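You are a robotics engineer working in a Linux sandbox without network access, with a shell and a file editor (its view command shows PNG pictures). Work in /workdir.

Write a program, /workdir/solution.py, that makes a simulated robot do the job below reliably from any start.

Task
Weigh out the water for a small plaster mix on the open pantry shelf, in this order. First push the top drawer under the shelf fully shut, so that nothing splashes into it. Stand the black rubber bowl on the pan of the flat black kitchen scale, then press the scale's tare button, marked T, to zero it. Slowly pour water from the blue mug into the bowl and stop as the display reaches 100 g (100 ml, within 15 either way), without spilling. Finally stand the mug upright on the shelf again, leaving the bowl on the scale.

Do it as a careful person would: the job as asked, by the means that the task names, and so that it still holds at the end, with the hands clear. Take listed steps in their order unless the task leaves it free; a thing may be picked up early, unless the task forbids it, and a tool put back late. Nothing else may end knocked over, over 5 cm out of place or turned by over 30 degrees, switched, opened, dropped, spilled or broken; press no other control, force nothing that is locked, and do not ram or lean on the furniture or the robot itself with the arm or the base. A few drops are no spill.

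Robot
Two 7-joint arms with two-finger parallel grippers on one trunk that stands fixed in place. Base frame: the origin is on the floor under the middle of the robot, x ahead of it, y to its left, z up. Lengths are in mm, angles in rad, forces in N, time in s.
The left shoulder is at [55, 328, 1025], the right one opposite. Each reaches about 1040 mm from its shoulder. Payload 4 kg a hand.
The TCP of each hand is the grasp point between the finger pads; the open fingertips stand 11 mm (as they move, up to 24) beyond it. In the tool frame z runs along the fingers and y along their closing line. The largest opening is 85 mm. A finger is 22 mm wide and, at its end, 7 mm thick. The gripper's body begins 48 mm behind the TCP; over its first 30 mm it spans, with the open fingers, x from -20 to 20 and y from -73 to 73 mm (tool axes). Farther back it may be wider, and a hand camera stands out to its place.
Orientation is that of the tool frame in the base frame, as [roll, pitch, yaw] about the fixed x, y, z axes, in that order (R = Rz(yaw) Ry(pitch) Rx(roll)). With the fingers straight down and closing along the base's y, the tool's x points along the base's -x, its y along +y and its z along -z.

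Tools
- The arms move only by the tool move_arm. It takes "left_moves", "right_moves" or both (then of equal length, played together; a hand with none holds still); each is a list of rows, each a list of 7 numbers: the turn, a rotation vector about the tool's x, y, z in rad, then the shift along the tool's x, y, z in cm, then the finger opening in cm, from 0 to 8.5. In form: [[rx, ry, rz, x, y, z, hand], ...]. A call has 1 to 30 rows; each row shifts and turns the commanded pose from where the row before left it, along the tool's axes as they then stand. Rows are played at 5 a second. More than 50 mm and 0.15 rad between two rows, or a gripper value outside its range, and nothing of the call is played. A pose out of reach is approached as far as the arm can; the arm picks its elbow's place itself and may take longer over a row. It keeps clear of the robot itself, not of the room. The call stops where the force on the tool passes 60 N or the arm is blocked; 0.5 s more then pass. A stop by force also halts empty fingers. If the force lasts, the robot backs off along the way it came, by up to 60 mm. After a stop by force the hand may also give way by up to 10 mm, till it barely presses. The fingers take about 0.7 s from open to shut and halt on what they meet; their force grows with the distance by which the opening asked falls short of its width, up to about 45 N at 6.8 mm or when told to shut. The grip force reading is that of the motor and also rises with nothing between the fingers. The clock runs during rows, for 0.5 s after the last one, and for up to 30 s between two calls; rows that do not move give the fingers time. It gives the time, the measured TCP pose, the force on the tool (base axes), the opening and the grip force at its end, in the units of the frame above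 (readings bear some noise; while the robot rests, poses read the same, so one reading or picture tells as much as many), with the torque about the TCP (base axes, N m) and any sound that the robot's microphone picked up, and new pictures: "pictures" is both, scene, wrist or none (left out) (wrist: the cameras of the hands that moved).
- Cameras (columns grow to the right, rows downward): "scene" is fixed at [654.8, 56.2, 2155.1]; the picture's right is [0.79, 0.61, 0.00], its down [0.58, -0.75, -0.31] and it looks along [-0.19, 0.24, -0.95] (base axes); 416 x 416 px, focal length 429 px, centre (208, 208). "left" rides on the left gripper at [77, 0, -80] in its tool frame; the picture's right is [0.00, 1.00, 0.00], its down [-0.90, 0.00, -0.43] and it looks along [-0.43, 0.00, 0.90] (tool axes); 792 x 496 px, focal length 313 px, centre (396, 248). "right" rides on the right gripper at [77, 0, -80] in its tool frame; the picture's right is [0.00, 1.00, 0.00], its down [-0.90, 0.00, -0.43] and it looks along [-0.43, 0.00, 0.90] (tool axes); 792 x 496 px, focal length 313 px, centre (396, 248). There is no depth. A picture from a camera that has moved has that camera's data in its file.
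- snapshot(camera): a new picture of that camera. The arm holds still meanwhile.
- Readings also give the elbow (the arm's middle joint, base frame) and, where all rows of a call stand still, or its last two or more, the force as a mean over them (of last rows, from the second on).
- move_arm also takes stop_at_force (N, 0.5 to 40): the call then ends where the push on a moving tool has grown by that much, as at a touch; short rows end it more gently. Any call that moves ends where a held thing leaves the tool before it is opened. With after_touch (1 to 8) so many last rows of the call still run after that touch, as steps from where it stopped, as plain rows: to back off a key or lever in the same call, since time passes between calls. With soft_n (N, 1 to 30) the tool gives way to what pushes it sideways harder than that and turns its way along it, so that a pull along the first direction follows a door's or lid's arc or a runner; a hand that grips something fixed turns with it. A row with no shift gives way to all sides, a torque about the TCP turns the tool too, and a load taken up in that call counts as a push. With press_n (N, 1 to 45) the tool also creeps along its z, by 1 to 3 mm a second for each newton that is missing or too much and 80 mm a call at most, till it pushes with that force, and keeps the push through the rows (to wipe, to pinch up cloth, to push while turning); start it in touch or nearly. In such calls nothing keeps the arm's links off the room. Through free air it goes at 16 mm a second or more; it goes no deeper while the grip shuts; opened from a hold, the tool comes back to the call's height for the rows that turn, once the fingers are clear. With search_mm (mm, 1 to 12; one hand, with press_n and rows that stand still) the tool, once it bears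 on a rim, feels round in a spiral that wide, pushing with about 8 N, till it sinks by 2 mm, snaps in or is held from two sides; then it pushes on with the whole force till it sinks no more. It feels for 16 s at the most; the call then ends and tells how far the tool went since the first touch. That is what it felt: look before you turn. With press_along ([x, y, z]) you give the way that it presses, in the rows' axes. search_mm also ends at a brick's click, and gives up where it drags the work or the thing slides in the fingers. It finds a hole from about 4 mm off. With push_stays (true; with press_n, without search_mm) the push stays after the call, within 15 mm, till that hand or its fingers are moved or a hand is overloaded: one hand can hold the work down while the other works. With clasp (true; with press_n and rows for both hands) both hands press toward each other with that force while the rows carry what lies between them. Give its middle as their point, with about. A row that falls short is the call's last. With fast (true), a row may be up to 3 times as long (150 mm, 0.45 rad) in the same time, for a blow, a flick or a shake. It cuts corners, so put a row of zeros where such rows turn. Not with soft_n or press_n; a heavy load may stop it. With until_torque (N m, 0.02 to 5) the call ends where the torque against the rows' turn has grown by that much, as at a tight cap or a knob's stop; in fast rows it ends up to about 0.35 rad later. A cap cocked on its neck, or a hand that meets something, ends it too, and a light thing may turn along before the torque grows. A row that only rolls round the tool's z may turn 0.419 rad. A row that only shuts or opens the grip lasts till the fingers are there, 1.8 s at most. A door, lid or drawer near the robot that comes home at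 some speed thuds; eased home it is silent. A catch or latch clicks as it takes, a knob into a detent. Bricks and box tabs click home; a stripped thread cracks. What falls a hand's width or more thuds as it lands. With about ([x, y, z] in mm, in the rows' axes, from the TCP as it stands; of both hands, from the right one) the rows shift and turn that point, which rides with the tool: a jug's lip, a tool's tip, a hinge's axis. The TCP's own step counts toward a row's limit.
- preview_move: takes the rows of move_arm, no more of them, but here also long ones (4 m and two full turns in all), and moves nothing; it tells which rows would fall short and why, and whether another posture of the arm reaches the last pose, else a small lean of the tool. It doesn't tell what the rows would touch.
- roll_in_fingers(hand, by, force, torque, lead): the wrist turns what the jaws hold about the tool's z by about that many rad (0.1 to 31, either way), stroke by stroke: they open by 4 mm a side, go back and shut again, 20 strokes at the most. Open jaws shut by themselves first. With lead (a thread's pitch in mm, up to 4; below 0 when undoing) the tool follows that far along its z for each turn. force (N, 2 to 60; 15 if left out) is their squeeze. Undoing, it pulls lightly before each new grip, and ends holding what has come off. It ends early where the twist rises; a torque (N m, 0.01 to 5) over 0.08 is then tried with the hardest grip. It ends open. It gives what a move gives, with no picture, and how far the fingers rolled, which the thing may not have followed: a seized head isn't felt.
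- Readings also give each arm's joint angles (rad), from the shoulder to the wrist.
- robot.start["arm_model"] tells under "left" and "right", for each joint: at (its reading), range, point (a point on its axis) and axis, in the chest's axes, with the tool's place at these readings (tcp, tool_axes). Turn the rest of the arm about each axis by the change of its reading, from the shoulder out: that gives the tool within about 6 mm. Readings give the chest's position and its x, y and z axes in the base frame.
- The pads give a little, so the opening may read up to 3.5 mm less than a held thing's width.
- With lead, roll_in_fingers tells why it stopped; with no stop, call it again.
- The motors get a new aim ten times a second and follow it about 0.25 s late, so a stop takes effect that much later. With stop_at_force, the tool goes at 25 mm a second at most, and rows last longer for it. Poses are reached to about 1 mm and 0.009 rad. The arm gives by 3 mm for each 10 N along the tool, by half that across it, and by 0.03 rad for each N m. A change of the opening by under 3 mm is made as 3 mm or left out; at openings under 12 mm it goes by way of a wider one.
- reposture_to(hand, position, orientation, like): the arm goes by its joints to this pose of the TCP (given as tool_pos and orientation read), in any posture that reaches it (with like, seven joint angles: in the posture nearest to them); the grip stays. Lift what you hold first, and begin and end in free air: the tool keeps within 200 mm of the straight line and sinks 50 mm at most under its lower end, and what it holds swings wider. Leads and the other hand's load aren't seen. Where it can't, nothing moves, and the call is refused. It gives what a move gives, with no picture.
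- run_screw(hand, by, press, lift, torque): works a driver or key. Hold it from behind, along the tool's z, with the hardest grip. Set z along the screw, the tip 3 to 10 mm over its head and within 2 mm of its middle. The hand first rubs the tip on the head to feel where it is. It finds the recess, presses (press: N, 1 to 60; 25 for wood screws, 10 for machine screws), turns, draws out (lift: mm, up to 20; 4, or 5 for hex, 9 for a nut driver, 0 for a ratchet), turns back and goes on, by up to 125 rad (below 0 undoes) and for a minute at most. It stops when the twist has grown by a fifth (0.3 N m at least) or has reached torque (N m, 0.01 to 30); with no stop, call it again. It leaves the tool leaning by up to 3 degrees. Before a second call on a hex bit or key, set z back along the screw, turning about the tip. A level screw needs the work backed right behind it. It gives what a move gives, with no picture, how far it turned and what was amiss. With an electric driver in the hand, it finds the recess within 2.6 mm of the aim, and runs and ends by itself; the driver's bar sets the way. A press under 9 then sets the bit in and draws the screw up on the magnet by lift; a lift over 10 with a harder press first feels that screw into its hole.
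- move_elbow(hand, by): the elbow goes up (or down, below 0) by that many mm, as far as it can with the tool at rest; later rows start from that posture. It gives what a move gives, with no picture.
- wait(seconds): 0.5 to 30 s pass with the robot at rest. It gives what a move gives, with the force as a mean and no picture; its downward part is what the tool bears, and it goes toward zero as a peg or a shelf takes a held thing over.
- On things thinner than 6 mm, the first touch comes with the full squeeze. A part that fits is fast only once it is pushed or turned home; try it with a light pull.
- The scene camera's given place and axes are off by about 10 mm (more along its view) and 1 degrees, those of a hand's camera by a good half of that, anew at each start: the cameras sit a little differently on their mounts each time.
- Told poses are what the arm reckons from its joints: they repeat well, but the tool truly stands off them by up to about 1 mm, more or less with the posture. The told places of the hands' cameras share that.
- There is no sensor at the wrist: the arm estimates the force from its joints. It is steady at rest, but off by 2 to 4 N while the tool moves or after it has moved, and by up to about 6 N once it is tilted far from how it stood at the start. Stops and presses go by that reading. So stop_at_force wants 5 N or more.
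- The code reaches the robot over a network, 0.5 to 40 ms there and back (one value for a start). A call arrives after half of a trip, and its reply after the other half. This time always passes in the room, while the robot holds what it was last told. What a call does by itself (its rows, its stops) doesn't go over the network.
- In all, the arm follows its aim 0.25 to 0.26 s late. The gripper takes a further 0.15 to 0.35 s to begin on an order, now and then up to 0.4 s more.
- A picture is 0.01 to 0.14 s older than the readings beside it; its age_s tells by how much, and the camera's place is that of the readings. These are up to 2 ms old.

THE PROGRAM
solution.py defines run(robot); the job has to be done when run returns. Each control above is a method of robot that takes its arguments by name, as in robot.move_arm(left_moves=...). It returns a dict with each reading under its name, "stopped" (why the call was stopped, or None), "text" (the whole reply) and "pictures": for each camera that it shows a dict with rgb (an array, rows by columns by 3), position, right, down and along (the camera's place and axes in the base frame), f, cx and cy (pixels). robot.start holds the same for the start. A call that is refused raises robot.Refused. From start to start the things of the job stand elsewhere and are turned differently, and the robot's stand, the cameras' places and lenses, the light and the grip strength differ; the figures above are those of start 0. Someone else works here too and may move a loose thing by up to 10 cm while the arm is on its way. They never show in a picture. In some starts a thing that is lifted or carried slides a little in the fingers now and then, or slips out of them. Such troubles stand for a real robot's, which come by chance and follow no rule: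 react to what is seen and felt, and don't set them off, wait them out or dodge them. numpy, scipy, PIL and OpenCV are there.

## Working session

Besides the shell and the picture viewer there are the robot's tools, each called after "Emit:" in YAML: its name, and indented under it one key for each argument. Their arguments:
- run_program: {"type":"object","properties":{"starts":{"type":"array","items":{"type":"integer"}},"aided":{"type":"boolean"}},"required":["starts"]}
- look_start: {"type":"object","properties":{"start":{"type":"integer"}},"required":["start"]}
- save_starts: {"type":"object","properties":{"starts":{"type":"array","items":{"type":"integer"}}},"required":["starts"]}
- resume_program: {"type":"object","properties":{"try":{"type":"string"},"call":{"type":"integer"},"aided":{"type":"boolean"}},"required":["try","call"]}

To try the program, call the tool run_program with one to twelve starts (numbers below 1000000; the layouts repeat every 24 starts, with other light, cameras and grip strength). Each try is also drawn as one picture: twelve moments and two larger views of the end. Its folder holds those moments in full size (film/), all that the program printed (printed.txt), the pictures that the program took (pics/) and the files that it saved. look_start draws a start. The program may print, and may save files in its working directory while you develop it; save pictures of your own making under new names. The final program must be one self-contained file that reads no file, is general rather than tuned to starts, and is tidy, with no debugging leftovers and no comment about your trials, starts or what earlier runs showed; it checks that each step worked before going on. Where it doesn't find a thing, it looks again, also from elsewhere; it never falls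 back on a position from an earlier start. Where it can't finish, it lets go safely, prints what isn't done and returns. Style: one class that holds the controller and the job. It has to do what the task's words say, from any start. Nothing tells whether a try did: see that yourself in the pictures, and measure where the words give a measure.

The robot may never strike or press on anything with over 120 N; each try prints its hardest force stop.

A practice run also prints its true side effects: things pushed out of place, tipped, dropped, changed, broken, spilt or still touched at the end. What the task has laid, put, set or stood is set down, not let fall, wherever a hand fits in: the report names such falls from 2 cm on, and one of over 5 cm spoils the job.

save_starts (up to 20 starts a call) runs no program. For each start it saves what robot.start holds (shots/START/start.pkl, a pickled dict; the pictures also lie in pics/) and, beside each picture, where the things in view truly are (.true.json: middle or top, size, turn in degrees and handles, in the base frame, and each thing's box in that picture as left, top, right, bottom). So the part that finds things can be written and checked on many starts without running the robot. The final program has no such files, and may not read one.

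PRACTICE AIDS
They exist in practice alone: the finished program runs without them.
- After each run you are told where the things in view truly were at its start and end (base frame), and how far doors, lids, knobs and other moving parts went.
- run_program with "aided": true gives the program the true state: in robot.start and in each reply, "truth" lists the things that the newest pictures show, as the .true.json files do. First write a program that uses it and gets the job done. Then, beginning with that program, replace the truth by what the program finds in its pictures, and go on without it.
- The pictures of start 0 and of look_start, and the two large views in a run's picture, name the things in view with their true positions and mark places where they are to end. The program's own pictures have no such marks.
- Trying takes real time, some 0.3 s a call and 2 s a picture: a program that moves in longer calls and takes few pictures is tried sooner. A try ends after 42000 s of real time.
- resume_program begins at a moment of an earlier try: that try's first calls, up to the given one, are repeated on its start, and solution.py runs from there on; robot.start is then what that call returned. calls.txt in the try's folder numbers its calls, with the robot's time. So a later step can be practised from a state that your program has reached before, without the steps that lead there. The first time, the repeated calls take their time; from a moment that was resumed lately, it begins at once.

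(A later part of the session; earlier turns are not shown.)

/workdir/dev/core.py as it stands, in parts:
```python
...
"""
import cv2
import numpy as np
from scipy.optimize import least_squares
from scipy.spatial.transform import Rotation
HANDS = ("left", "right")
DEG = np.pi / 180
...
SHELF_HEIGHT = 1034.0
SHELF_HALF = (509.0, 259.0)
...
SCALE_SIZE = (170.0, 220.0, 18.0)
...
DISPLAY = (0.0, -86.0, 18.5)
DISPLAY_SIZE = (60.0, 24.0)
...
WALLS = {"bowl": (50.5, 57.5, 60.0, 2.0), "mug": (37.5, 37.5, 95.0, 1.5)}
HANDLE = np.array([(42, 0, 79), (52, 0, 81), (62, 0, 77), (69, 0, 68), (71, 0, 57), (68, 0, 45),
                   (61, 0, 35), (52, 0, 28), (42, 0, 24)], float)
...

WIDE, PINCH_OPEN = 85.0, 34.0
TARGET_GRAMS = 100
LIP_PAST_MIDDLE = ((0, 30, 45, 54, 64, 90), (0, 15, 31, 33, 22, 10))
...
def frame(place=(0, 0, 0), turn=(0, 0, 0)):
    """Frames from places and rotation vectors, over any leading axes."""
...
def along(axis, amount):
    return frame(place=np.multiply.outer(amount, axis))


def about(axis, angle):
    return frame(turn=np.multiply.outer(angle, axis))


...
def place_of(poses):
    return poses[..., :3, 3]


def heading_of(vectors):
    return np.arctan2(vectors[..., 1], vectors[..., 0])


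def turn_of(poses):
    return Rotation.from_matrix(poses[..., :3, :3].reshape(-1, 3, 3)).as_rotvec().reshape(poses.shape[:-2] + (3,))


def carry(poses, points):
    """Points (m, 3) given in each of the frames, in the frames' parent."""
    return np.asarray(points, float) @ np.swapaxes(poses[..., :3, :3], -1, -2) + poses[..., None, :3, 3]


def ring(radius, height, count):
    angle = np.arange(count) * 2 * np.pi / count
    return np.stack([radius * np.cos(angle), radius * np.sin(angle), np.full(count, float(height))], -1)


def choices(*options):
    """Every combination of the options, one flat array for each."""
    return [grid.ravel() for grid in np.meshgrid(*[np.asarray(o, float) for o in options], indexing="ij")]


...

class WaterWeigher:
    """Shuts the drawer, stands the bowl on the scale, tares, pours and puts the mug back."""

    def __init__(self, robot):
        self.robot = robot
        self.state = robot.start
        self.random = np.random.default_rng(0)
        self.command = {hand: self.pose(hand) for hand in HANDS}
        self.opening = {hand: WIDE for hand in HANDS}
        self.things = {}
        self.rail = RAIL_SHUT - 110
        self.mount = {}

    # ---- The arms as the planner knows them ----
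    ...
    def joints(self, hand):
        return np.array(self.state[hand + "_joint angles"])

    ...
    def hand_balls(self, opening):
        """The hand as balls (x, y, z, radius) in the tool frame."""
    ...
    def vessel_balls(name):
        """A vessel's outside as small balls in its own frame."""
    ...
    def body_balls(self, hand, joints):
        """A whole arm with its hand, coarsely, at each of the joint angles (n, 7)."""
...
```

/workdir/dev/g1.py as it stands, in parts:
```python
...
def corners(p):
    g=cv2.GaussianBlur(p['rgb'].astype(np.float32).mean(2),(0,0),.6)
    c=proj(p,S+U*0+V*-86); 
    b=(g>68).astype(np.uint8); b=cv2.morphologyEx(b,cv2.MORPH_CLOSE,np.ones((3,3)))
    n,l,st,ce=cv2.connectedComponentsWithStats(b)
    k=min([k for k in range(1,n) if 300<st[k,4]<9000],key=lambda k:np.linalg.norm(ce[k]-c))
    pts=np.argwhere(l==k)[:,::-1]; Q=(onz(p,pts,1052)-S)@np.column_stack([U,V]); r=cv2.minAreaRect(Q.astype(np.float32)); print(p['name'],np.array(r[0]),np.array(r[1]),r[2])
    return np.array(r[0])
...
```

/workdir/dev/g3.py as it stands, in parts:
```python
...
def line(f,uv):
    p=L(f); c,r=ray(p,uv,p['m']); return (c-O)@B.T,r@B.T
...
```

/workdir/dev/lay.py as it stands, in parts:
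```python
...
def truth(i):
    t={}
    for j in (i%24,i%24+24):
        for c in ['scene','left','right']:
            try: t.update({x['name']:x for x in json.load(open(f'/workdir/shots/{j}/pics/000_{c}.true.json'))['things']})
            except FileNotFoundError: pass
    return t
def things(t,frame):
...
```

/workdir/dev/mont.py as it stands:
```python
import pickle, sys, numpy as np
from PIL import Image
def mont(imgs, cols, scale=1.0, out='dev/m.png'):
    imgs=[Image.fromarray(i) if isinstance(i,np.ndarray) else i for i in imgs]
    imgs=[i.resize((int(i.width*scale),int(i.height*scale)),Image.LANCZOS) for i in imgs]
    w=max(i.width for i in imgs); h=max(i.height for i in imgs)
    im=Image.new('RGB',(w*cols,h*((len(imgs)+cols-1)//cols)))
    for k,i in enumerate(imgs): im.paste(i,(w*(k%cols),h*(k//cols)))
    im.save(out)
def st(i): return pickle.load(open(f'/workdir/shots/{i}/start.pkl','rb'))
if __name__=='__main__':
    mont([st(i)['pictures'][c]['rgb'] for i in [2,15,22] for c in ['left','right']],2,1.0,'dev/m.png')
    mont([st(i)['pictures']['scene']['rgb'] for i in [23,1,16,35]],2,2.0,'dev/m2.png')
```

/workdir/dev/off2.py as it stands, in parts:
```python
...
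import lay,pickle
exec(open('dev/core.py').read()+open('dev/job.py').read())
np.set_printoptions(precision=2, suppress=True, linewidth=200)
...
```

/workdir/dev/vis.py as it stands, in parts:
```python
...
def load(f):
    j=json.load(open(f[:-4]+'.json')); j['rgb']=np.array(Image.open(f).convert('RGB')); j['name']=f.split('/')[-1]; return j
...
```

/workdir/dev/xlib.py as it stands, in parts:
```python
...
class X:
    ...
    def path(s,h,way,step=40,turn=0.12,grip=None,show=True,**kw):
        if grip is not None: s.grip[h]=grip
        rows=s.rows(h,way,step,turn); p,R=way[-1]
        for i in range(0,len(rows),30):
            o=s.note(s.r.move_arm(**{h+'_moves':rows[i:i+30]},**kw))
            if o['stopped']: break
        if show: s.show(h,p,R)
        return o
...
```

View /workdir/dev/m.png

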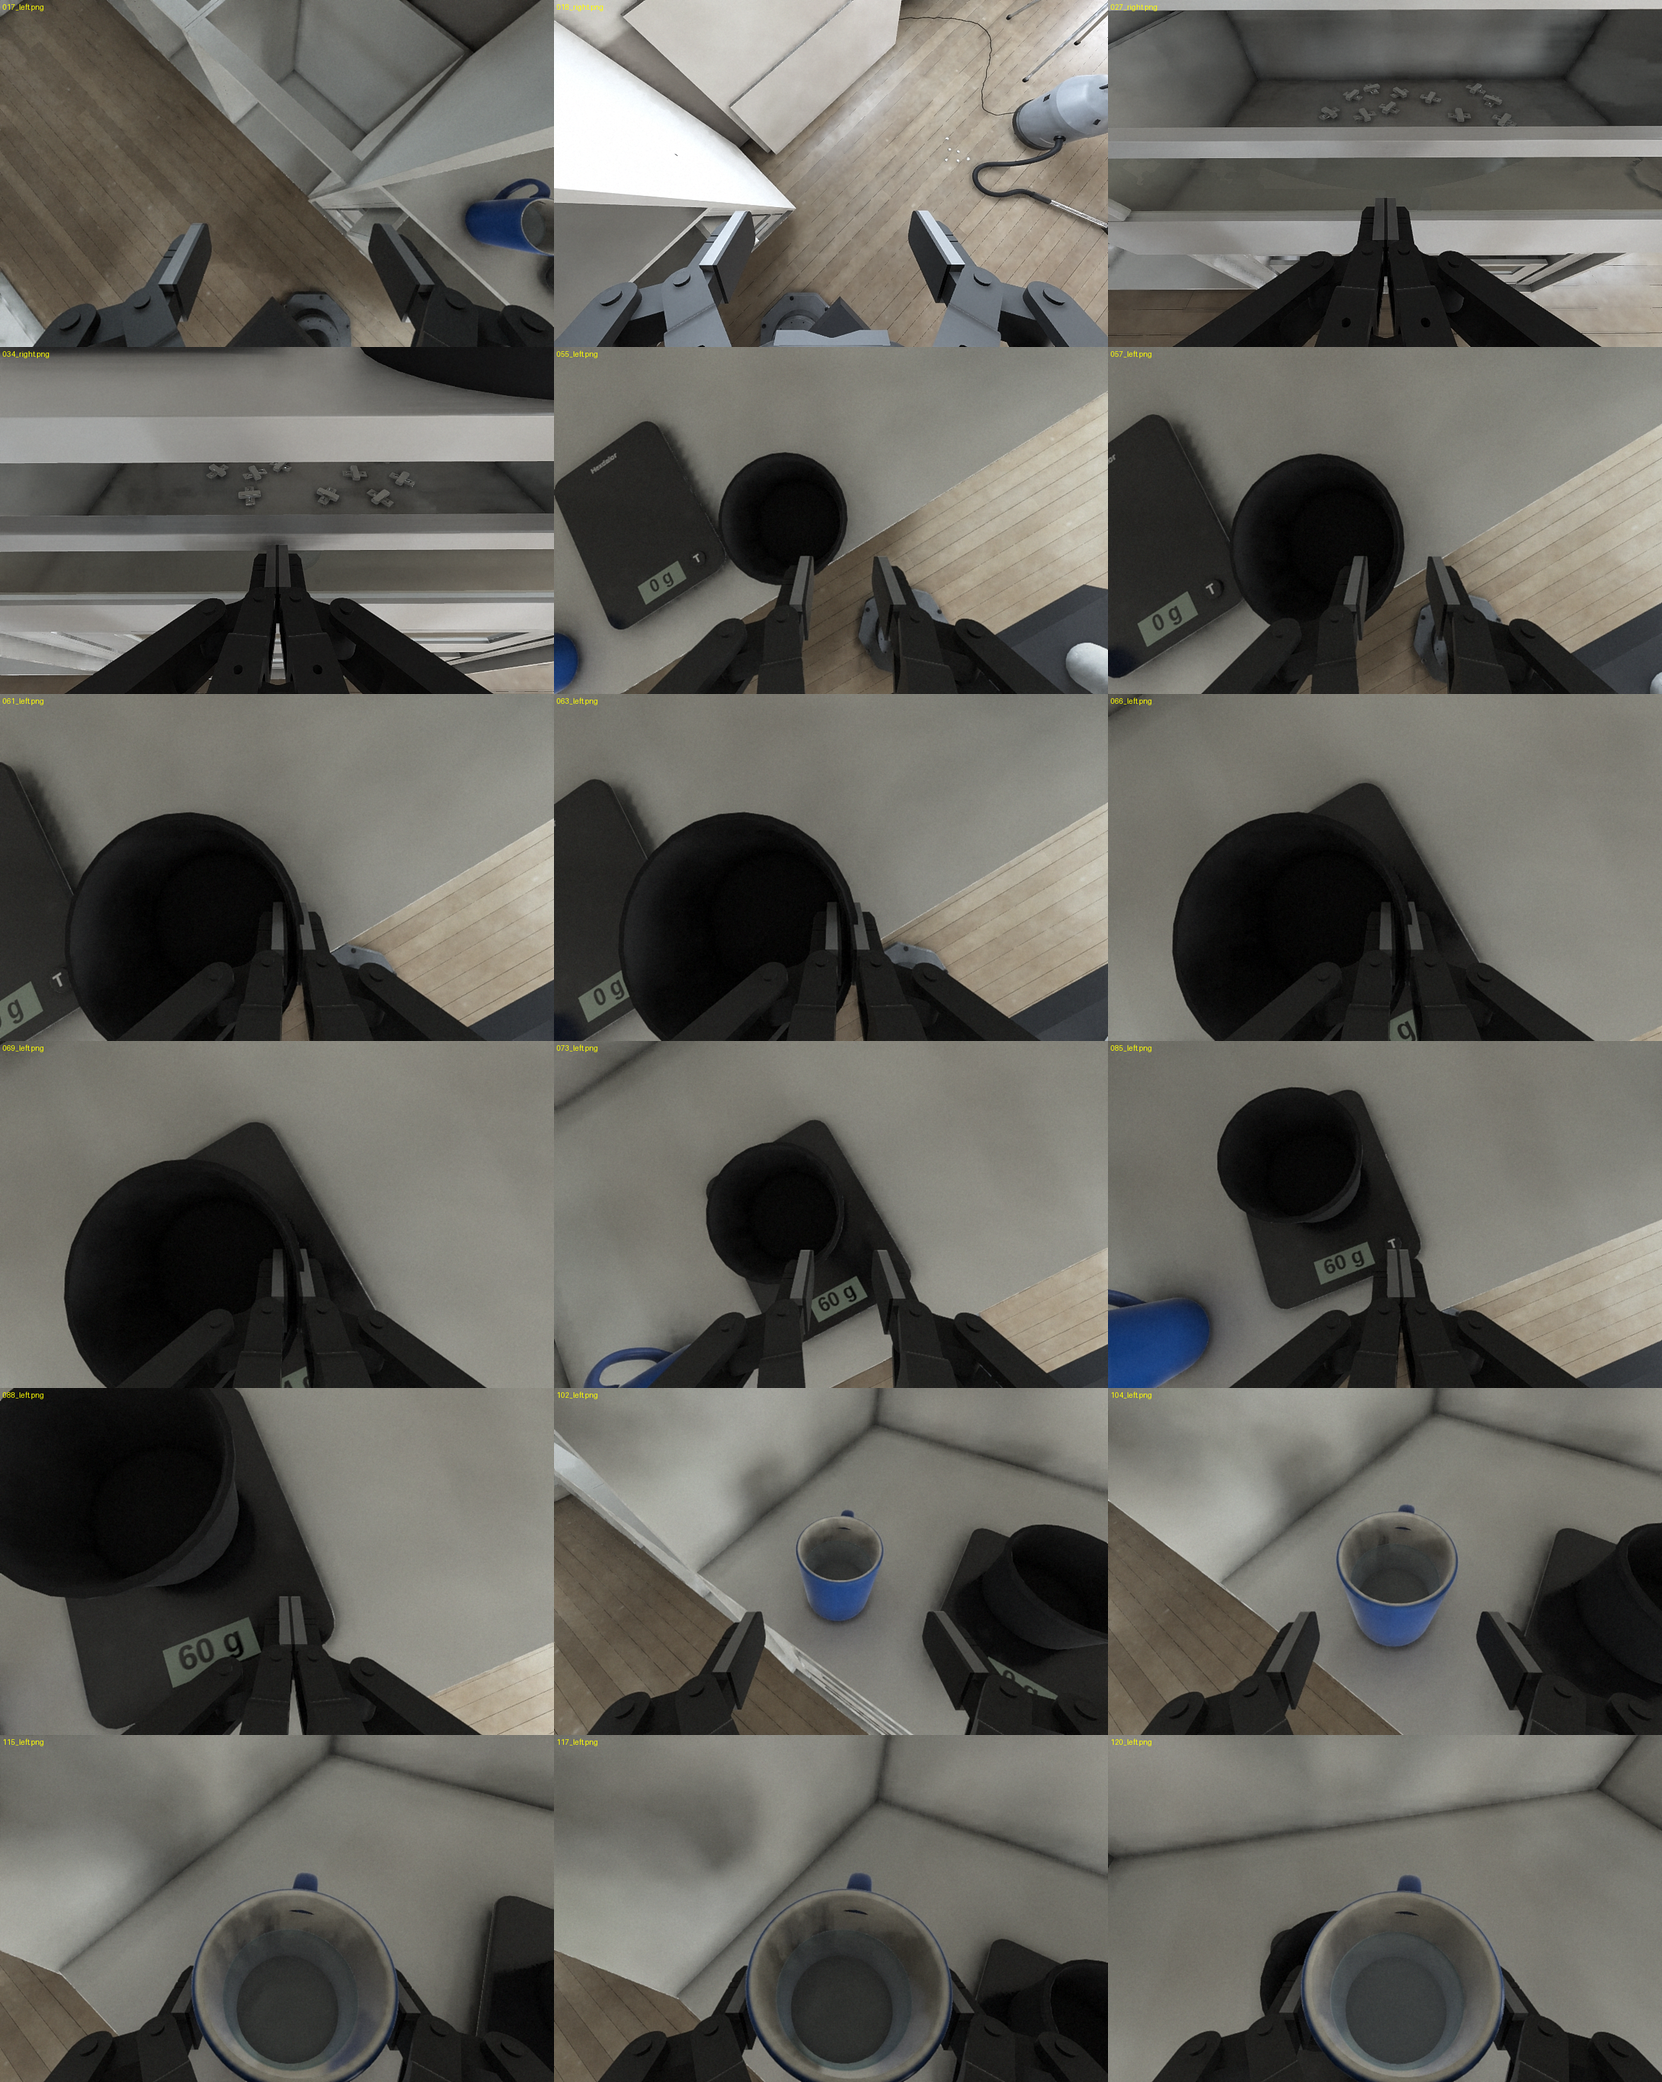

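```bash
cd /workdir && python3 - <<'E'
import re
s=open('dev/core.py').read()
s=s.replace('''import cv2
import numpy as np
''','''from types import SimpleNamespace

import cv2
import numpy as np
''')
s=s.replace('''

class WaterWeigher:''','''

def strokes(line):
    """A line of points as short strokes (..., m, 2, 3)."""
    return np.stack([line[..., :-1, :], line[..., 1:, :]], -2)


def arc(radius, height, first, last, count):
    angle = np.linspace(first, last, count + 1, axis=-1)
    return strokes(np.stack([radius * np.cos(angle), radius * np.sin(angle), np.full_like(angle, height)], -1))


def rectangle(width, depth, corner, count):
    """The sides of a rectangle round the origin, anticlockwise, without its corners."""
    x, y = width / 2, depth / 2
    ends = [((x, corner - y, 0), (x, y - corner, 0)), ((x - corner, y, 0), (corner - x, y, 0))]
    half = np.concatenate([strokes(np.linspace(*pair, count + 1)) for pair in ends])
    return np.concatenate([half, -half])


def both_ways(lines):
    return np.concatenate([lines, lines[..., ::-1, :]], -3)


def sample(image, pixels):
    """The image at pixels (..., 2); NaN outside it."""
    flat = np.nan_to_num(np.float32(pixels).reshape(-1, 2), nan=-9)
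    rows = np.pad(flat, ((0, -len(flat) % 1024), (0, 0))).reshape(-1, 1024, 2)
    values = cv2.remap(image, rows, None, cv2.INTER_LINEAR, borderValue=np.nan)
    return values.ravel()[:len(flat)].reshape(pixels.shape[:-1])


class WaterWeigher:''')
s=s.replace("        self.mount = {}\n","        self.mount = {camera: np.eye(4) for camera in (*HANDS, \"scene\")}\n")
s=s.replace('''
WIDE, PINCH_OPEN''','''
# For finding each thing: the first search's reach, the thing's radius and its edges' least contrast.
SOUGHT = {"bay": (20, 500, 0.12), "scale": (14, 120, 0.5), "bowl": (12, 0, 0.5), "mug": (12, 65, 0.3),
          "pads": (3, 0, 0.4)}

WIDE, PINCH_OPEN''')
open('dev/core.py','w').write(s)
E
cat > dev/see.py <<'E'

    # ---- Seeing ----

    def view(self, camera, picture):
        """A picture as how dark and how blue each pixel is, with what the robot itself hides."""
        light = np.log(cv2.GaussianBlur(np.float32(picture["rgb"]), (0, 0), 0.6) + 10)
        blue = cv2.GaussianBlur(np.float32(picture["rgb"]), (0, 0), 0.8) + 25
        blue = np.log(blue[..., 2] / blue[..., 0])
        axes = np.transpose([picture["right"], picture["down"], picture["along"]])
        view = SimpleNamespace(
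            camera=camera, told=frame(picture["position"], Rotation.from_matrix(axes).as_rotvec()),
            f=picture["f"], centre=np.float32([picture["cx"], picture["cy"]]) - 0.5,
            dark=-light.mean(2), blue=np.clip(blue - np.median(blue), 0, 0.8), robot=[])
        for hand in HANDS:
            if hand == camera:
                balls = self.hand_balls(self.state[hand + "_grip_width"])[:37]
                balls = np.column_stack([carry(self.pose(hand), balls[:, :3]), balls[:, 3] + 3])
                view.robot += [balls[np.r_[4 * k + side:4 * k + side + 2, 4 * k + side + 4:4 * k + side + 6]]
                               for k in range(8) for side in (0, 2)]
            else:
                view.robot += list(self.body_balls(hand, self.joints(hand)[None])[:, None] + (0, 0, 0, 15))
        return view

    def eye(self, view):
        return view.told @ self.mount[view.camera]

    @staticmethod
    def project(view, points):
        """Pixels of points in the camera's frame, and the pixels per mm there."""
        size = np.float32(view.f) / np.where(points[..., 2:] > 20, points[..., 2:], np.float32(np.nan))
        return view.centre + size * points[..., :2], size

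    def feature(self, view, name):
        """The image in which a thing stands out, blank where something else is in the way."""
        image = (view.blue if name == "mug" else view.dark).copy()
        shapes = [] if name == "pads" else list(view.robot)
        for other in {"bay": ("scale", "bowl", "mug"), "scale": ("bowl", "mug"), "bowl": ("mug",)}.get(name, ()):
            if other in self.things:
                balls = self.vessel_balls(other) if other in WALLS else np.insert(
                    np.transpose(choices((-65, 65), (-90, 90), (5,))), 3, 22, 1)
                shapes.append(np.column_stack([carry(self.things[other], balls[:, :3]), balls[:, 3] + 5]))
        for balls in shapes:
            middle, size = self.project(view, carry(np.linalg.inv(self.eye(view)), balls[:, :3]))
            rim = (middle[:, None] + (size * balls[:, 3:])[:, None] * ring(1.1, 0, 12)[:, :2]).reshape(-1, 2)
            rim = rim[np.isfinite(rim[:, 0])]
            if len(rim):
                cv2.fillConvexPoly(image, cv2.convexHull(np.int32(rim)), np.nan)
        return image

    def outline(self, name, eyes):
        """The edges that a thing shows to eyes (n, 3) in its frame; each has the thing on its left."""
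        if name == "pads":
            pad = rectangle(22, 37.5, 3, 10)[:, :, [0, 2, 1]] - 7.75 * Z
            return np.concatenate([pad[:, ::-1] + Y * WIDE / 2, pad - Y * WIDE / 2])[None, :, ::-1]
        if name == "bay":
            x, y = SHELF_HALF
            lines = [np.linspace((-x + 30, y, 0), (x - 30, y, 0), 19)]
            lines += [np.linspace((side, -y + 20, 0), (side, y - 30, 0), 11) for side in (-x, x)]
            lines += [np.linspace((side, y, 30), (side, y, 330), 6) for side in (-x, x)]
            return both_ways(np.concatenate([strokes(line) for line in lines]))[None]
        if name == "scale":
            width, depth, height = SCALE_SIZE
            sides = rectangle(width, depth, 18, 10)
            outward = np.cross(sides[:, 1] - sides[:, 0], Z)
            facing = ((eyes[:, None] - sides[:, 0]) * outward).sum(2) > 0
            sides = sides + np.where(facing, 3, height - 2)[..., None, None] * Z
            display = rectangle(*DISPLAY_SIZE, 2, 5)[:, ::-1] + DISPLAY
            return np.concatenate([sides, np.broadcast_to(display, (len(eyes), *display.shape))], 1)
        foot, rim, height, half = WALLS[name]
        toward, away = heading_of(eyes), np.hypot(eyes[:, 0], eyes[:, 1]) + 1e-6
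        seen = np.arccos(np.minimum(1, (foot + half + (rim - foot) * eyes[:, 2] / height) / away))
        first, last = toward - seen, toward + seen
        far = arc(rim + half, height - 1, last, first + 2 * np.pi, 24)
        near = arc(rim - half, height, first, last, 12) if name == "bowl" else arc(rim + 1, height - 1, last, first, 12)
        base = arc(foot + half, 2, first, last, 12)
        up = strokes(np.linspace(base[:, -1, 1], far[:, 0, 0], 7, axis=1))
        down = strokes(np.linspace(far[:, -1, 1], base[:, 0, 0], 7, axis=1))
        parts = [far, np.where(seen[:, None, None, None] > 0.3, np.concatenate([near, base, up, down], 1), np.nan)]
        if name == "mug":
            sight = HANDLE - eyes[:, None]
            nearest = -(HANDLE[:, :2] * sight[..., :2]).sum(2) / (sight[..., :2] ** 2).sum(2)
            within = np.sort((np.array([0, height]) - HANDLE[:, 2:]) / sight[..., 2:])
            passing = HANDLE + sight * np.clip(nearest, within[..., 0], within[..., 1])[..., None]
            free = np.hypot(passing[..., 0], passing[..., 1]) > rim + half
            tube = both_ways(strokes(np.where(free[..., None], HANDLE, np.nan)))
            outward = np.cross(tube[:, :, 1] - tube[:, :, 0], eyes[:, None] - tube[:, :, 0])
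            parts.append(tube + 5 * (outward / np.linalg.norm(outward, axis=2, keepdims=True))[:, :, None])
        return np.concatenate(parts, 1)

    def trace(self, view, name, poses):
        """A thing's outline at each pose, in the picture: pixels, outward normals, pixels per mm."""
        local = np.linalg.inv(self.eye(view)) @ poses
        lines = self.outline(name, place_of(np.linalg.inv(local)))
        points = np.float32(carry(local, lines.reshape(len(lines), -1, 3))).reshape(len(poses), -1, 2, 3)
        ends, size = self.project(view, points)
        step = ends[:, :, 1] - ends[:, :, 0]
        normals = step[..., ::-1] * np.float32([-1, 1]) / (np.linalg.norm(step, axis=2, keepdims=True) + 1e-6)
        return (ends[:, :, 0] + ends[:, :, 1]) / 2, normals, size[:, :, 0], lines

    def match(self, view, image, name, poses, reach):
        """How much of a thing's outline shows within reach (mm) at each pose, less what is missing."""
        scores = []
        for first in range(0, len(poses), 2000):
            middles, normals, size, _ = self.trace(view, name, poses[first:first + 2000])
            out = normals * np.maximum(size * reach, 1.5)
            inside = np.max([sample(image, middles + share * out) for share in (-1, -0.5, 0, 0.5, 1)], 0)
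            contrast = (inside - sample(image, middles + 2 * out + normals)) / SOUGHT[name][2]
            scores.append(np.nan_to_num(1.5 * np.clip(contrast, 0, 1) - 0.5).mean(1))
        return np.concatenate(scores)

    def search(self, view, name, poses):
        """The best matching pose near any of the poses, and its score."""
        image = self.feature(view, name)
        reach, radius, _ = SOUGHT[name]
        x, y, turn = choices((-1, 0, 1), (-1, 0, 1), (-1, 0, 1) if radius else (0,))
        for reach in reach * 0.7 ** np.arange(4):
            score = self.match(view, image, name, poses, reach)
            best = np.argsort(-score)[:30]
            steps = along(X, x * reach / 2) @ along(Y, y * reach / 2) @ about(Z, turn * reach / 2 / max(radius, 1))
            found, poses = poses[best[0]], (poses[best, None] @ steps).reshape(-1, 4, 4)
        return found, score.max()

    def align(self, view, name, pose, spread, pivot=None, reach=8.0):
        """Fits a thing's outline to the picture's edges. Returns its pose and the share that fits.

        spread is how far it may shift along and turn about the axes of the pivot, or its own.
        """
        image = self.feature(view, name)
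        pivot = pose if pivot is None else pivot
        change, before, after = np.zeros(6), np.linalg.inv(self.eye(view)) @ pivot, np.linalg.inv(pivot) @ pose
        for width in (reach, reach / 2, reach / 4):
            pose = pivot @ frame(*(change * spread).reshape(2, 3)) @ after
            middles, normals, size, lines = (part[0] for part in self.trace(view, name, pose[None]))
            offsets = np.maximum(3, size * width) * np.linspace(-1, 1, 41)
            across = middles[:, None] + offsets[..., None] * normals[:, None]
            sideways = normals[:, None, ::-1] * (1, -1)
            drop = np.mean([sample(image, across + k * sideways - normals[:, None]) -
                            sample(image, across + k * sideways + normals[:, None]) for k in (-1.5, 0, 1.5)], 0)
            strength = np.nan_to_num(drop).max(1) / SOUGHT[name][2]
            good = (strength > 0.15) & np.isfinite(drop[:, 10:31]).all(1)
            edges = across[np.arange(len(across)), np.nan_to_num(drop).argmax(1)][good]
            points, normals = carry(after, lines[good].mean(1)), normals[good]
            slack = (1.2 if name == "bay" else 0.4) + size[good, 0] * width / 8

            def misses(change):
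                pixels = self.project(view, carry(before @ frame(*(change * spread).reshape(2, 3)), points))[0]
                return np.nan_to_num(((pixels - edges) * normals).sum(1)) / slack

            def errors(change):
                miss = misses(change)
                return np.r_[np.sign(miss) * np.sqrt(np.log1p(miss ** 2) * np.minimum(1, strength[good])), change]

            change = least_squares(errors, change, diff_step=None, x_scale=1, max_nfev=30).x
        return pivot @ frame(*(change * spread).reshape(2, 3)) @ after, np.sum(np.abs(misses(change)) < 2) / len(lines)
E
cat > dev/v0.py <<'E'
import sys,time,pickle,json; sys.path.insert(0,'/workdir/dev')
import lay
from mont import mont
exec(''.join(open(f'/workdir/dev/{n}.py').read() for n in ('core','see','job')))
np.set_printoptions(precision=1, suppress=True, linewidth=200)
class Fake:
    def __init__(s,i): s.start=pickle.load(open(f'/workdir/shots/{i}/start.pkl','rb'))
def draw(w,view,rgb,items,z=2,mask=None):
    im=np.array(rgb)
    if mask: im=np.where(np.isnan(w.feature(view,mask))[...,None],im*0.6+(60,0,0),im).astype(np.uint8)
    im=cv2.resize(im,None,fx=z,fy=z,interpolation=cv2.INTER_CUBIC)
    for name,pose in items:
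        m,n,s,_=w.trace(view,name,pose[None])
        for p,q in zip(m[0],n[0]):
            if np.isfinite(p).all() and np.isfinite(q).all() and np.abs(p).max()<5000:
                p=(p+.5)*z-.5; cv2.line(im,tuple(np.int32(p*16)),tuple(np.int32((p+q*4)*16)),(255,255,0),1,cv2.LINE_AA,4)
    return im
def err(a,b):
    d=np.linalg.inv(a)@b; return np.r_[d[:3,3],np.degrees(turn_of(d))]
E
cat > dev/v1.py <<'E'
exec(open('/workdir/dev/v0.py').read())
ims=[]
for i in map(int,sys.argv[1:]):
    w=WaterWeigher(Fake(i)); T=lay.things(lay.truth(i),frame); pic=w.state['pictures']['scene']; v=w.view('scene',pic)
    t0=time.time()
    yaw,u,d=choices(np.arange(-72,73,3)*DEG,np.arange(-250,251,25),np.arange(650,1151,25))
    bay,s=w.search(v,'bay',about(Z,yaw-np.pi/2)@frame(np.column_stack([u,d,u*0+SHELF_HEIGHT])))
    bay,q=w.align(v,'bay',bay,(20,20,12,DEG,DEG,2*DEG)); w.things['bay']=bay
    out=f'{i} bay {s:.2f} {q:.2f} {err(T["bay"],bay)} {time.time()-t0:.1f}s'
    w.mount['scene']=np.linalg.inv(v.told)@T['bay']@np.linalg.inv(bay)@v.told; w.things['bay']=bay=T['bay']
    for name in ('mug','bowl','scale'):
        reach,radius,_=SOUGHT[name]; t0=time.time()
        u,d,yaw=choices(np.arange(-470,471,1.4*reach),np.arange(-250,221,1.4*reach),np.linspace(0,2*np.pi,int(radius*3/reach)//4*4+1)[:-1] if radius else (0,))
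        p,s=w.search(v,name,bay@along(X,u)@along(Y,d)@about(Z,yaw))
        p,q=w.align(v,name,p,(10,10,1,.002,.002,.2 if radius else 0)); w.things[name]=p
        e=err(T[name],p); out+=f' | {name} {s:.2f} {q:.2f} {e[[0,1,5] if radius else [0,1]]} {time.time()-t0:.1f}s'
    print(out,flush=True); ims.append(draw(w,v,pic['rgb'],w.things.items(),2,'mug'))
mont(ims[:6],3,0.75,'/workdir/dev/m.png')
E
python3 dev/v1.py 0 1 2 3 23 15
```

```text
0 bay 0.76 0.59 [-10.1 -14.9   2.7  -0.2   0.1  -0.4] 0.5s | mug 0.13 0.08 [-54.1  50.2 -76.5] 0.6s | bowl 1.00 0.53 [3.4 0.1] 0.1s | scale 1.00 0.97 [2.8 4.7 0.3] 0.4s
1 bay 0.89 0.60 [18.1 10.4 -1.5  0.3 -0.  -0.4] 0.4s | mug 0.31 0.43 [-1.8 -1.9  0.5] 0.5s | bowl 1.00 0.55 [ -9.  -10.4] 0.1s | scale 1.00 0.92 [ 8.1 -2.5 -0.4] 0.4s
2 bay 0.71 0.34 [-15.3 -13.1  -5.    0.4  -0.    0.2] 0.4s | mug 0.37 0.39 [17.4 -9.6 -0.3] 0.5s | bowl 1.00 0.52 [16.  -5.4] 0.1s | scale 0.99 0.98 [ 5.  18.4  0. ] 0.4s
3 bay 0.66 0.60 [-26.6  -8.  -13.   -0.2   0.5  -0.2] 0.4s | mug 0.10 0.37 [ 2.2 -1.9 -1.3] 0.5s | bowl 1.00 0.88 [ 4.9 -1.6] 0.1s | scale 1.00 1.00 [ 4.   3.1 -0.1] 0.4s
23 bay 0.42 0.30 [-8.  17.3 -2.6  0.3 -0.6 -0.3] 0.4s | mug 0.44 0.47 [ 8.5  2.1 -2.1] 0.5s | bowl 1.00 0.57 [ 11.4 -19.2] 0.1s | scale 0.93 0.67 [15.3 -2.4  0.3] 0.4s
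15 bay 0.77 0.54 [-26.3   6.8   3.4  -0.9   0.6   0.1] 0.4s | mug 0.19 0.42 [-2.8 -1.9 -0.4] 0.5s | bowl 1.00 0.93 [4.8 2.4] 0.1s | scale 1.00 0.67 [-4.5  3.4  0.1] 0.4s
```

View /workdir/dev/m.png

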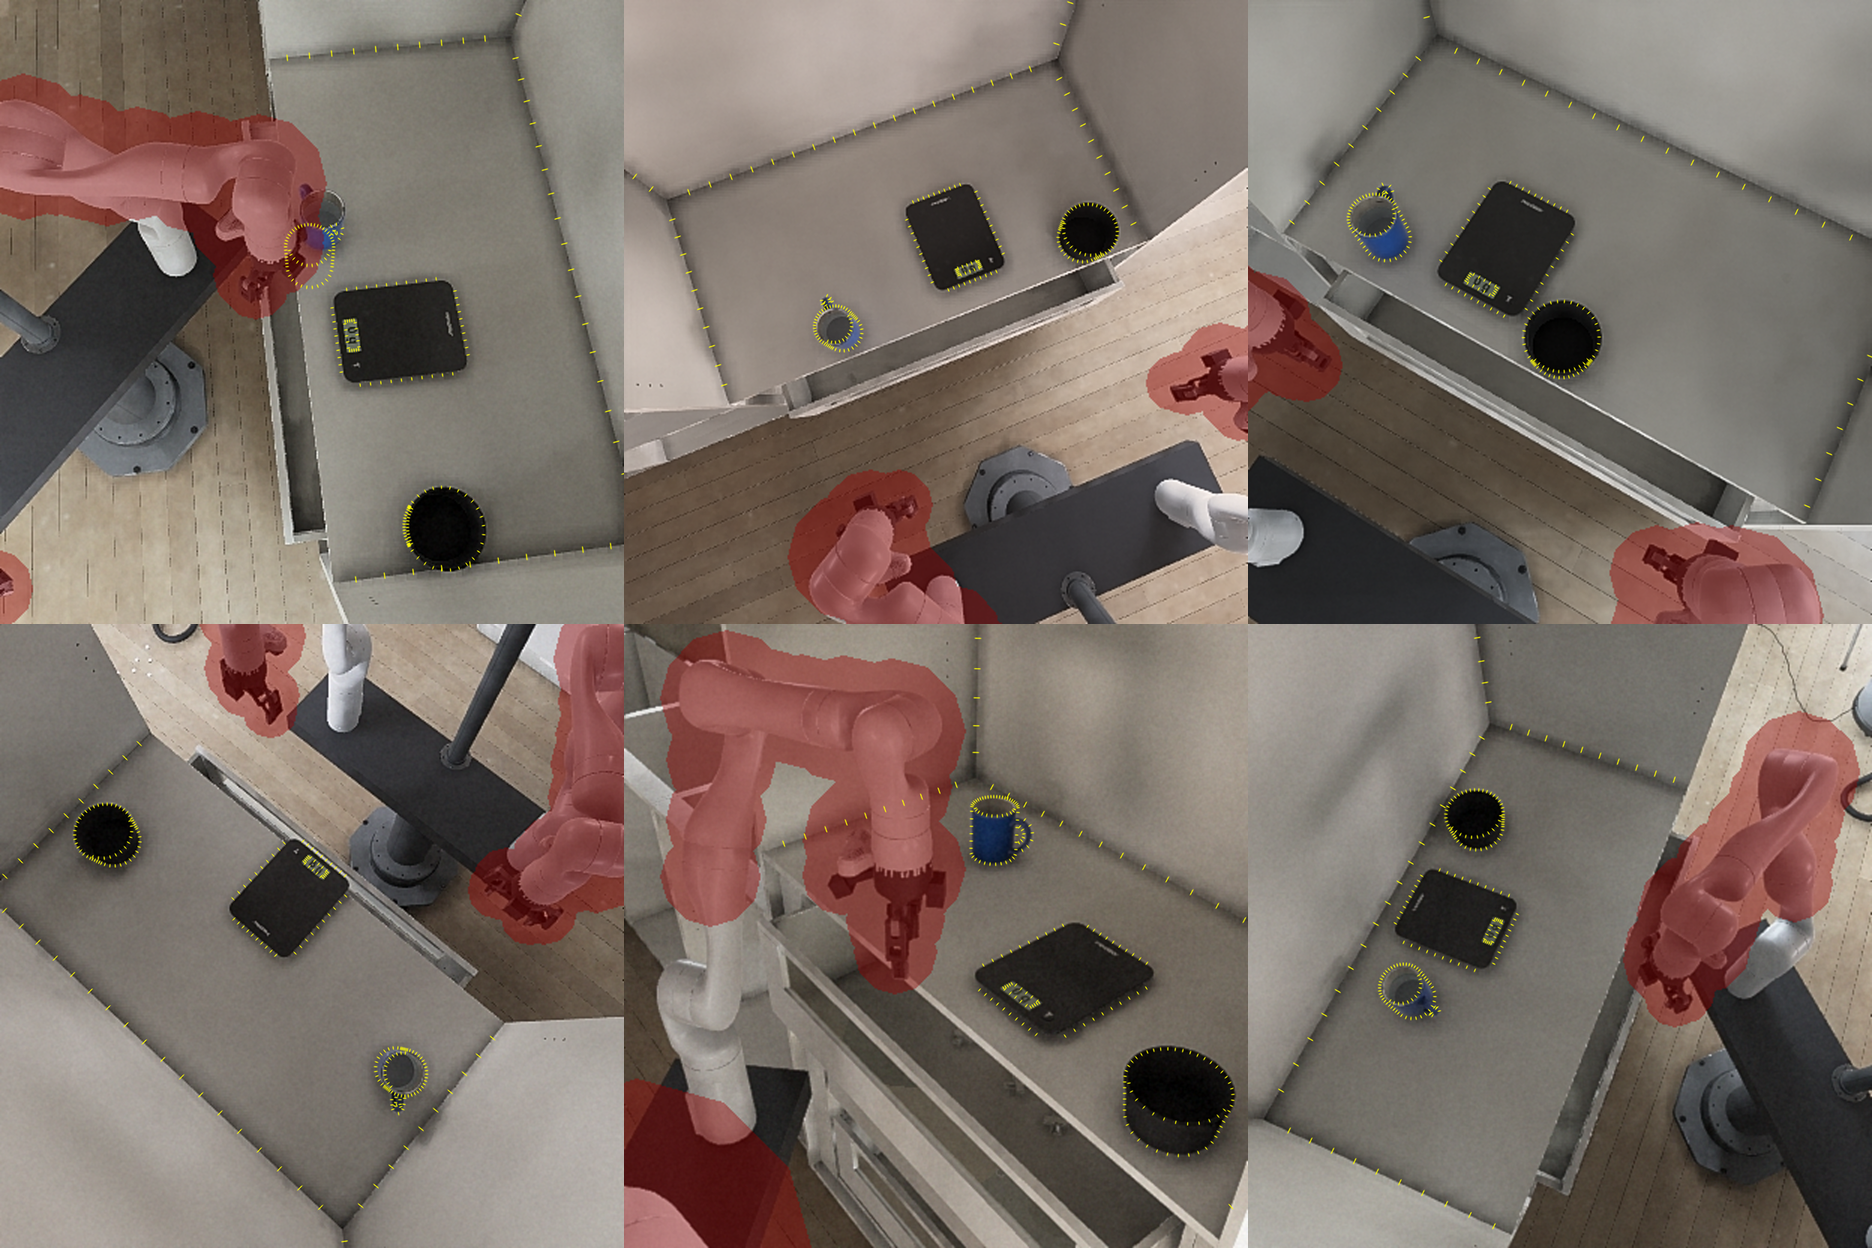

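```bash
cd /workdir && python3 - <<'E'
s=open('dev/see.py').read()
old=s[s.index("            sideways = normals"):s.index("            strength =")]
new='''            inner, outer = (0 * normals, 14 * size * normals) if name == "bay" else (-normals, normals)
            drop = np.mean([sample(image, across + (inner + k * normals[:, ::-1] * (1, -1))[:, None]) -
                            sample(image, across + (outer + k * normals[:, ::-1] * (1, -1))[:, None]) for k in (-1.5, 0, 1.5)], 0)
'''
s=s.replace(old,new)
open('dev/see.py','w').write(s)
s=open('dev/v1.py').read()
s=s.replace("bay,q=w.align(v,'bay',bay,(20,20,12,DEG,DEG,2*DEG))","bay,q=w.align(v,'bay',bay,(12,12,15,DEG*.7,DEG*.7,DEG*.7),pivot=w.eye(v),reach=20)")
s=s.replace("    print(out,flush=True)","    E.append([*err(T['bay'],bay0)]+[x for n in ('mug','bowl','scale') for x in (np.linalg.inv(T['bay'])@w.things[n]-np.linalg.inv(T['bay'])@T[n])[:2,3]])\n    print(out,flush=True)").replace("ims=[]","ims=[];E=[]").replace("w.things['bay']=bay\n","w.things['bay']=bay0=bay\n")
s+="print(np.median(E,0)); print(np.median(np.abs(E-np.median(E,0)),0)*1.5)\n"
open('dev/v1.py','w').write(s)
E
python3 dev/v1.py $(seq 0 39)
```

```text
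0 bay 0.76 0.70 [-12.3 -16.3  -1.4   0.2  -0.1  -0.5] 0.4s | mug 0.11 0.07 [-52.2  39.3 -74.2] 0.5s | bowl 1.00 0.53 [7.4 0.2] 0.1s | scale 1.00 0.97 [3.8 7.2 0.3] 0.4s
1 bay 0.89 0.79 [27.8 -5.2 14.9  0.2 -0.  -0.3] 0.4s | mug 0.30 0.46 [10.6  6.2 -0.4] 0.5s | bowl 1.00 0.68 [3.2 5.6] 0.1s | scale 1.00 0.97 [-4.8  7.  -0.7] 0.4s
2 bay 0.71 0.70 [-10.7  -3.   -1.7   0.3  -0.1   0.1] 0.4s | mug 0.37 0.42 [ 8.  -2.9  0.6] 0.6s | bowl 1.00 0.50 [ 5.4 -1.4] 0.1s | scale 0.98 0.90 [1.6 6.8 0.1] 0.4s
3 bay 0.66 0.79 [-26.8  -9.5 -19.5   0.2   0.2  -0.3] 0.4s | mug 0.10 0.37 [ 3.5 -1.7 -1. ] 0.5s | bowl 1.00 0.77 [ 7.  -4.5] 0.1s | scale 1.00 1.00 [6.  3.3 0.2] 0.4s
4 bay 0.94 0.88 [13.7 20.2  4.4  0.8  0.1  0.3] 0.4s | mug 0.25 0.46 [-6.3 -0.8  1.1] 0.6s | bowl 1.00 0.62 [ 5.3 -1.2] 0.1s | scale 1.00 0.95 [ 1.2  6.2 -0.5] 0.4s
5 bay 0.68 0.65 [-22.7 -27.5   7.6  -0.1  -0.   -0. ] 0.4s | mug 0.27 0.36 [ 3.6  7.9 -2.1] 0.6s | bowl 0.53 0.17 [-15.6 150.3] 0.1s | scale 0.83 0.82 [ 2.6  5.5 -0.2] 0.4s
6 bay 0.71 0.83 [ -8.8   6.9 -30.5   0.7   0.5   0.5] 0.4s | mug 0.24 0.41 [ 2.1  9.6 -0.6] 0.6s | bowl 1.00 0.87 [ 6.5 -5. ] 0.1s | scale 1.00 1.00 [3.  7.4 0.2] 0.5s
7 bay 0.74 0.72 [-13.9 -18.4 -11.5   0.3   0.1  -0.2] 0.4s | mug 0.33 0.39 [ 8.8 -2.5 -0.2] 0.6s | bowl 1.00 0.60 [ 5.8 -4.7] 0.1s | scale 1.00 1.00 [4.3 5.3 0. ] 0.4s
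8 bay 0.84 0.85 [ 21.5  -7.4 -16.3   0.1  -0.1   0.1] 0.4s | mug 0.19 0.43 [-0.  -5.5 -0.3] 0.6s | bowl 1.00 0.53 [4.9 0.4] 0.1s | scale 1.00 1.00 [ 0.3  2.9 -0.2] 0.4s
9 bay 0.88 0.90 [ -2.5   8.  -16.5   0.5   0.1  -0.3] 0.5s | mug 0.13 0.55 [-2.5  1.8  0.3] 0.6s | bowl 1.00 0.55 [ 4.9 -2.1] 0.1s | scale 1.00 0.95 [ 2.4  5.2 -0.2] 0.5s
10 bay 0.59 0.55 [ 35.1  -2.2 -10.1   0.3  -0.1   0.1] 0.4s | mug 0.37 0.45 [-7.7 -3.4  2.4] 0.6s | bowl 1.00 0.45 [-2.2  5.6] 0.1s | scale 1.00 0.98 [-5.2  4.1 -0.3] 0.5s
11 bay 0.84 0.81 [  1.7 -28.4  -5.3   0.1   0.1   0.3] 0.4s | mug 0.28 0.42 [-2.6 -2.7 -0.6] 0.6s | bowl 1.00 0.62 [ 5.8 -3.8] 0.1s | scale 1.00 0.98 [3.6 5.  0.1] 0.5s
12 bay 0.77 0.70 [-28.6  -6.8   2.7   0.2  -0.1   1.4] 0.5s | mug 0.24 0.34 [ 0.5 -8.5  1.8] 0.7s | bowl 1.00 0.82 [ 6.4 -6.9] 0.1s | scale 1.00 0.98 [3.3 4.9 0.1] 0.5s
13 bay 0.88 0.83 [ 6.8  5.7 -3.2  0.5  0.1  0.9] 0.4s | mug 0.16 0.39 [-0.2  6.  -0.2] 0.6s | bowl 1.00 0.85 [ 4.4 -1.2] 0.1s | scale 1.00 1.00 [-0.9  4.  -0.3] 0.5s
14 bay 0.65 0.71 [  3.   -5.8 -23.5   0.4   0.1   0.3] 0.5s | mug 0.25 0.42 [ 8.7  2.7 -0.8] 0.6s | bowl 0.40 0.22 [ 6.8 -2.6] 0.1s | scale 1.00 1.00 [-2.   4.8 -0.3] 0.5s
15 bay 0.77 0.80 [-26.9   9.8 -17.7   0.4   0.4  -0.2] 0.5s | mug 0.22 0.41 [-7.2 -0.1 -0.1] 0.6s | bowl 1.00 0.87 [ 2.5 -6.3] 0.1s | scale 1.00 0.95 [ 3.5  8.  -0.1] 0.5s
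16 bay 0.69 0.68 [  6.1 -10.4  -9.7   0.4  -0.2   0.2] 0.4s | mug 0.35 0.51 [-3.1 -7.5  4.1] 0.6s | bowl 1.00 0.53 [ 6.4 -1.6] 0.1s | scale 1.00 0.93 [ 2.2  5.7 -0.2] 0.4s
17 bay 0.79 0.84 [-34.3  -1.8 -18.2  -0.    0.2   0.1] 0.4s | mug 0.20 0.34 [ 1.2 -0.   0.3] 0.6s | bowl 1.00 0.90 [  8.6 -10.3] 0.1s | scale 1.00 1.00 [8.3 4.1 0.4] 0.5s
18 bay 0.65 0.59 [-27.2 -16.4  -2.7   0.3   0.   -0.1] 0.5s | mug 0.30 0.30 [-2.1  1.6  1. ] 0.6s | bowl 0.66 0.10 [ 45.1 228.6] 0.1s | scale 0.83 0.80 [ 4.9  5.4 -0. ] 0.5s
19 bay 0.79 0.75 [-4.2  2.1 -6.   0.4 -0.2  0.4] 0.5s | mug 0.28 0.49 [-2.4  4.   0.8] 0.7s | bowl 0.40 0.20 [ 0.6 -4.5] 0.1s | scale 1.00 1.00 [ 1.4  4.1 -0.1] 0.5s
20 bay 0.83 0.82 [10.4  3.2 -4.1  0.5 -0.1  0.6] 0.5s | mug 0.06 0.32 [-2.  -3.6 -0.7] 0.6s | bowl 1.00 0.88 [ 6.4 -1.2] 0.1s | scale 1.00 1.00 [ 0.1  5.5 -0.2] 0.5s
21 bay 0.91 0.82 [ -2.9 -19.1   1.5   0.2  -0.1  -1.4] 0.5s | mug 0.29 0.43 [-6.2 -6.5  2. ] 0.6s | bowl 1.00 0.75 [ 8.3 -1.5] 0.1s | scale 1.00 1.00 [0.3 8.7 0.2] 0.5s
22 bay 0.58 0.57 [  7.3 -22.3 -17.5   0.4  -0.1   0.5] 0.4s | mug 0.31 0.46 [ 8.5  3.4 -3.7] 0.6s | bowl 1.00 0.50 [7.5 2.2] 0.1s | scale 0.95 1.00 [-2.8  1.3 -0.1] 0.5s
23 bay 0.42 0.43 [-5.8  8.3 -0.5  0.5 -0.4 -0.6] 0.5s | mug 0.43 0.47 [11.4  6.  -2.3] 0.6s | bowl 1.00 0.55 [ 17.8 -10.7] 0.1s | scale 0.98 0.70 [15.   5.6  0.5] 0.5s
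24 bay 0.98 0.95 [  0.6 -14.    2.8   0.1  -0.    0.7] 0.5s | mug 0.19 0.34 [ 1.4 -2.1 -0.9] 0.6s | bowl 0.54 0.22 [ 8.6 -4.2] 0.1s | scale 1.00 0.97 [3.6 4.8 0. ] 0.5s
25 bay 0.81 0.83 [  6.  -25.2 -16.6  -0.2   0.1   0.4] 0.4s | mug 0.33 0.45 [ 6.5  2.7 -1.3] 0.6s | bowl 1.00 0.53 [ 2.9 -3.1] 0.1s | scale 1.00 1.00 [ 0.8  5.6 -0.1] 0.4s
26 bay 0.84 0.77 [15.2 -5.   7.5  0.2  0.1  0.3] 0.5s | mug 0.03 0.14 [ 121.6   10.4 -169.7] 0.6s | bowl 1.00 0.90 [7.9 4.7] 0.1s | scale 1.00 0.93 [-4.6  8.2 -0.1] 0.5s
27 bay 0.86 0.82 [10.8 -6.3 -0.8  0.5  0.   0. ] 0.5s | mug 0.21 0.42 [ 6.6  0.  -1.3] 0.6s | bowl 0.98 0.72 [ 6.3 -3.4] 0.1s | scale 0.98 1.00 [ 1.2  3.2 -0.1] 0.5s
28 bay 0.76 0.74 [ 3.  16.3 -2.1  0.5  0.  -0.2] 0.5s | mug 0.23 0.47 [-1.7  0.4  1.7] 0.6s | bowl 1.00 0.52 [ 3.5 -4. ] 0.1s | scale 1.00 0.97 [ 3.9  3.9 -0. ] 0.5s
29 bay 0.88 0.83 [ 30.6 -19.    4.7   0.    0.    0.7] 0.4s | mug 0.29 0.39 [ 4.1 14.7 -1.8] 0.6s | bowl 1.00 0.78 [9.  6.9] 0.1s | scale 1.00 1.00 [-7.1  9.3 -0.5] 0.5s
30 bay 0.73 0.70 [ 4.7 -5.3  1.6  0.1 -0.2  0.9] 0.4s | mug 0.20 0.43 [ 2.3  8.5 -1.5] 0.6s | bowl 0.40 0.17 [ 6.3 -6.1] 0.1s | scale 1.00 1.00 [ 1.4  5.4 -0. ] 0.5s
31 bay 0.73 0.77 [ -3.7 -25.  -16.9   0.1  -0.2  -0.1] 0.5s | mug 0.27 0.37 [10.6 -2.   3.5] 0.6s | bowl 1.00 0.68 [ 7.  -2.3] 0.1s | scale 1.00 1.00 [0.7 7.2 0.1] 0.5s
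32 bay 0.90 0.83 [-21.6   7.5   0.3   0.4   0.3  -0.3] 0.5s | mug 0.25 0.45 [-4.5 -3.8  1.5] 0.6s | bowl 1.00 0.93 [ 6.4 -3.7] 0.1s | scale 1.00 1.00 [6.  6.2 0.1] 0.5s
33 bay 0.79 0.79 [ 2.8  1.4 -8.8  0.4 -0.   0.1] 0.5s | mug 0.21 0.41 [-0.9  0.9  0.5] 0.6s | bowl 0.40 0.17 [ 0.7 -7.3] 0.1s | scale 1.00 1.00 [ 2.7  3.2 -0. ] 0.5s
34 bay 0.73 0.69 [-21.8 -20.    7.5   0.2  -0.    0.2] 0.5s | mug 0.21 0.37 [-2.3 -0.4  3.1] 0.6s | bowl 1.00 0.52 [ 6.6 -5.9] 0.1s | scale 1.00 1.00 [5.1 5.3 0.2] 0.5s
35 bay 0.59 0.69 [ 17.3 -17.5 -18.2   0.   -0.2   0.5] 0.4s | mug 0.48 0.53 [-3.5 -7.2  2.2] 0.6s | bowl 1.00 0.52 [ 2.3 -3.1] 0.1s | scale 1.00 0.92 [-0.3  5.4 -0.5] 0.5s
36 bay 0.67 0.62 [-3.5  2.4 -4.6  0.7  0.  -0. ] 0.4s | mug 0.36 0.26 [ 3.5 -9.3 -1.3] 0.6s | bowl 0.40 0.20 [ 5.4 -5. ] 0.1s | scale 1.00 0.82 [0.3 4.1 0.1] 0.5s
37 bay 0.90 0.81 [ 16.5 -32.2   9.7  -0.4  -0.   -0.6] 0.5s | mug 0.20 0.47 [3.3 9.2 0.6] 0.5s | bowl 1.00 0.70 [7.3 3.1] 0.1s | scale 1.00 0.80 [-1.4  8.  -0.7] 0.4s
38 bay 0.94 0.90 [ 3.1 -6.  -1.   0.3  0.  -0.2] 0.4s | mug 0.24 0.46 [ 7.5 -1.1  0.6] 0.6s | bowl 1.00 0.68 [ 6.3 -3.7] 0.1s | scale 1.00 0.97 [2.8 5.1 0.2] 0.4s
39 bay 0.96 0.95 [-15.4   0.8   5.6  -0.1  -0.1  -0. ] 0.4s | mug 0.06 0.36 [-4.9  2.  -0. ] 0.6s | bowl 1.00 0.62 [ 0.3 -7.4] 0.1s | scale 1.00 1.00 [4.  5.5 0. ] 0.5s
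[ 1.1 -5.9 -3.   0.3 -0.   0.1 -1.8  5.9  3.1  6.   1.9  5.4]
[16.3 15.7 10.8  0.2  0.1  0.5  3.   3.8  2.9  1.5  2.6  1.9]
```

```bash
cd /workdir && cat > dev/v2.py <<'E'
exec(open('/workdir/dev/v0.py').read())
ims=[]
for i in map(int,sys.argv[1:]):
    w=WaterWeigher(Fake(i)); T=lay.things(lay.truth(i),frame); pic=w.state['pictures']['scene']; v=w.view('scene',pic)
    c=w.project(v,carry(np.linalg.inv(v.told)@T['mug'],[(0,0,50)]))[0][0]
    cut=lambda a: cv2.resize(cv2.getRectSubPix(a,(80,80),tuple(map(float,c))),None,fx=3,fy=3,interpolation=cv2.INTER_CUBIC)
    ims+= [cut(pic['rgb']), cut(np.uint8(np.clip(v.blue*500,0,255)))]
mont(ims,8,1,'/workdir/dev/m.png')
E
python3 dev/v2.py 26 20 39 3 9 13 8 24 17 1 2 4 15 33 34 37
```

```text
(no output)
```

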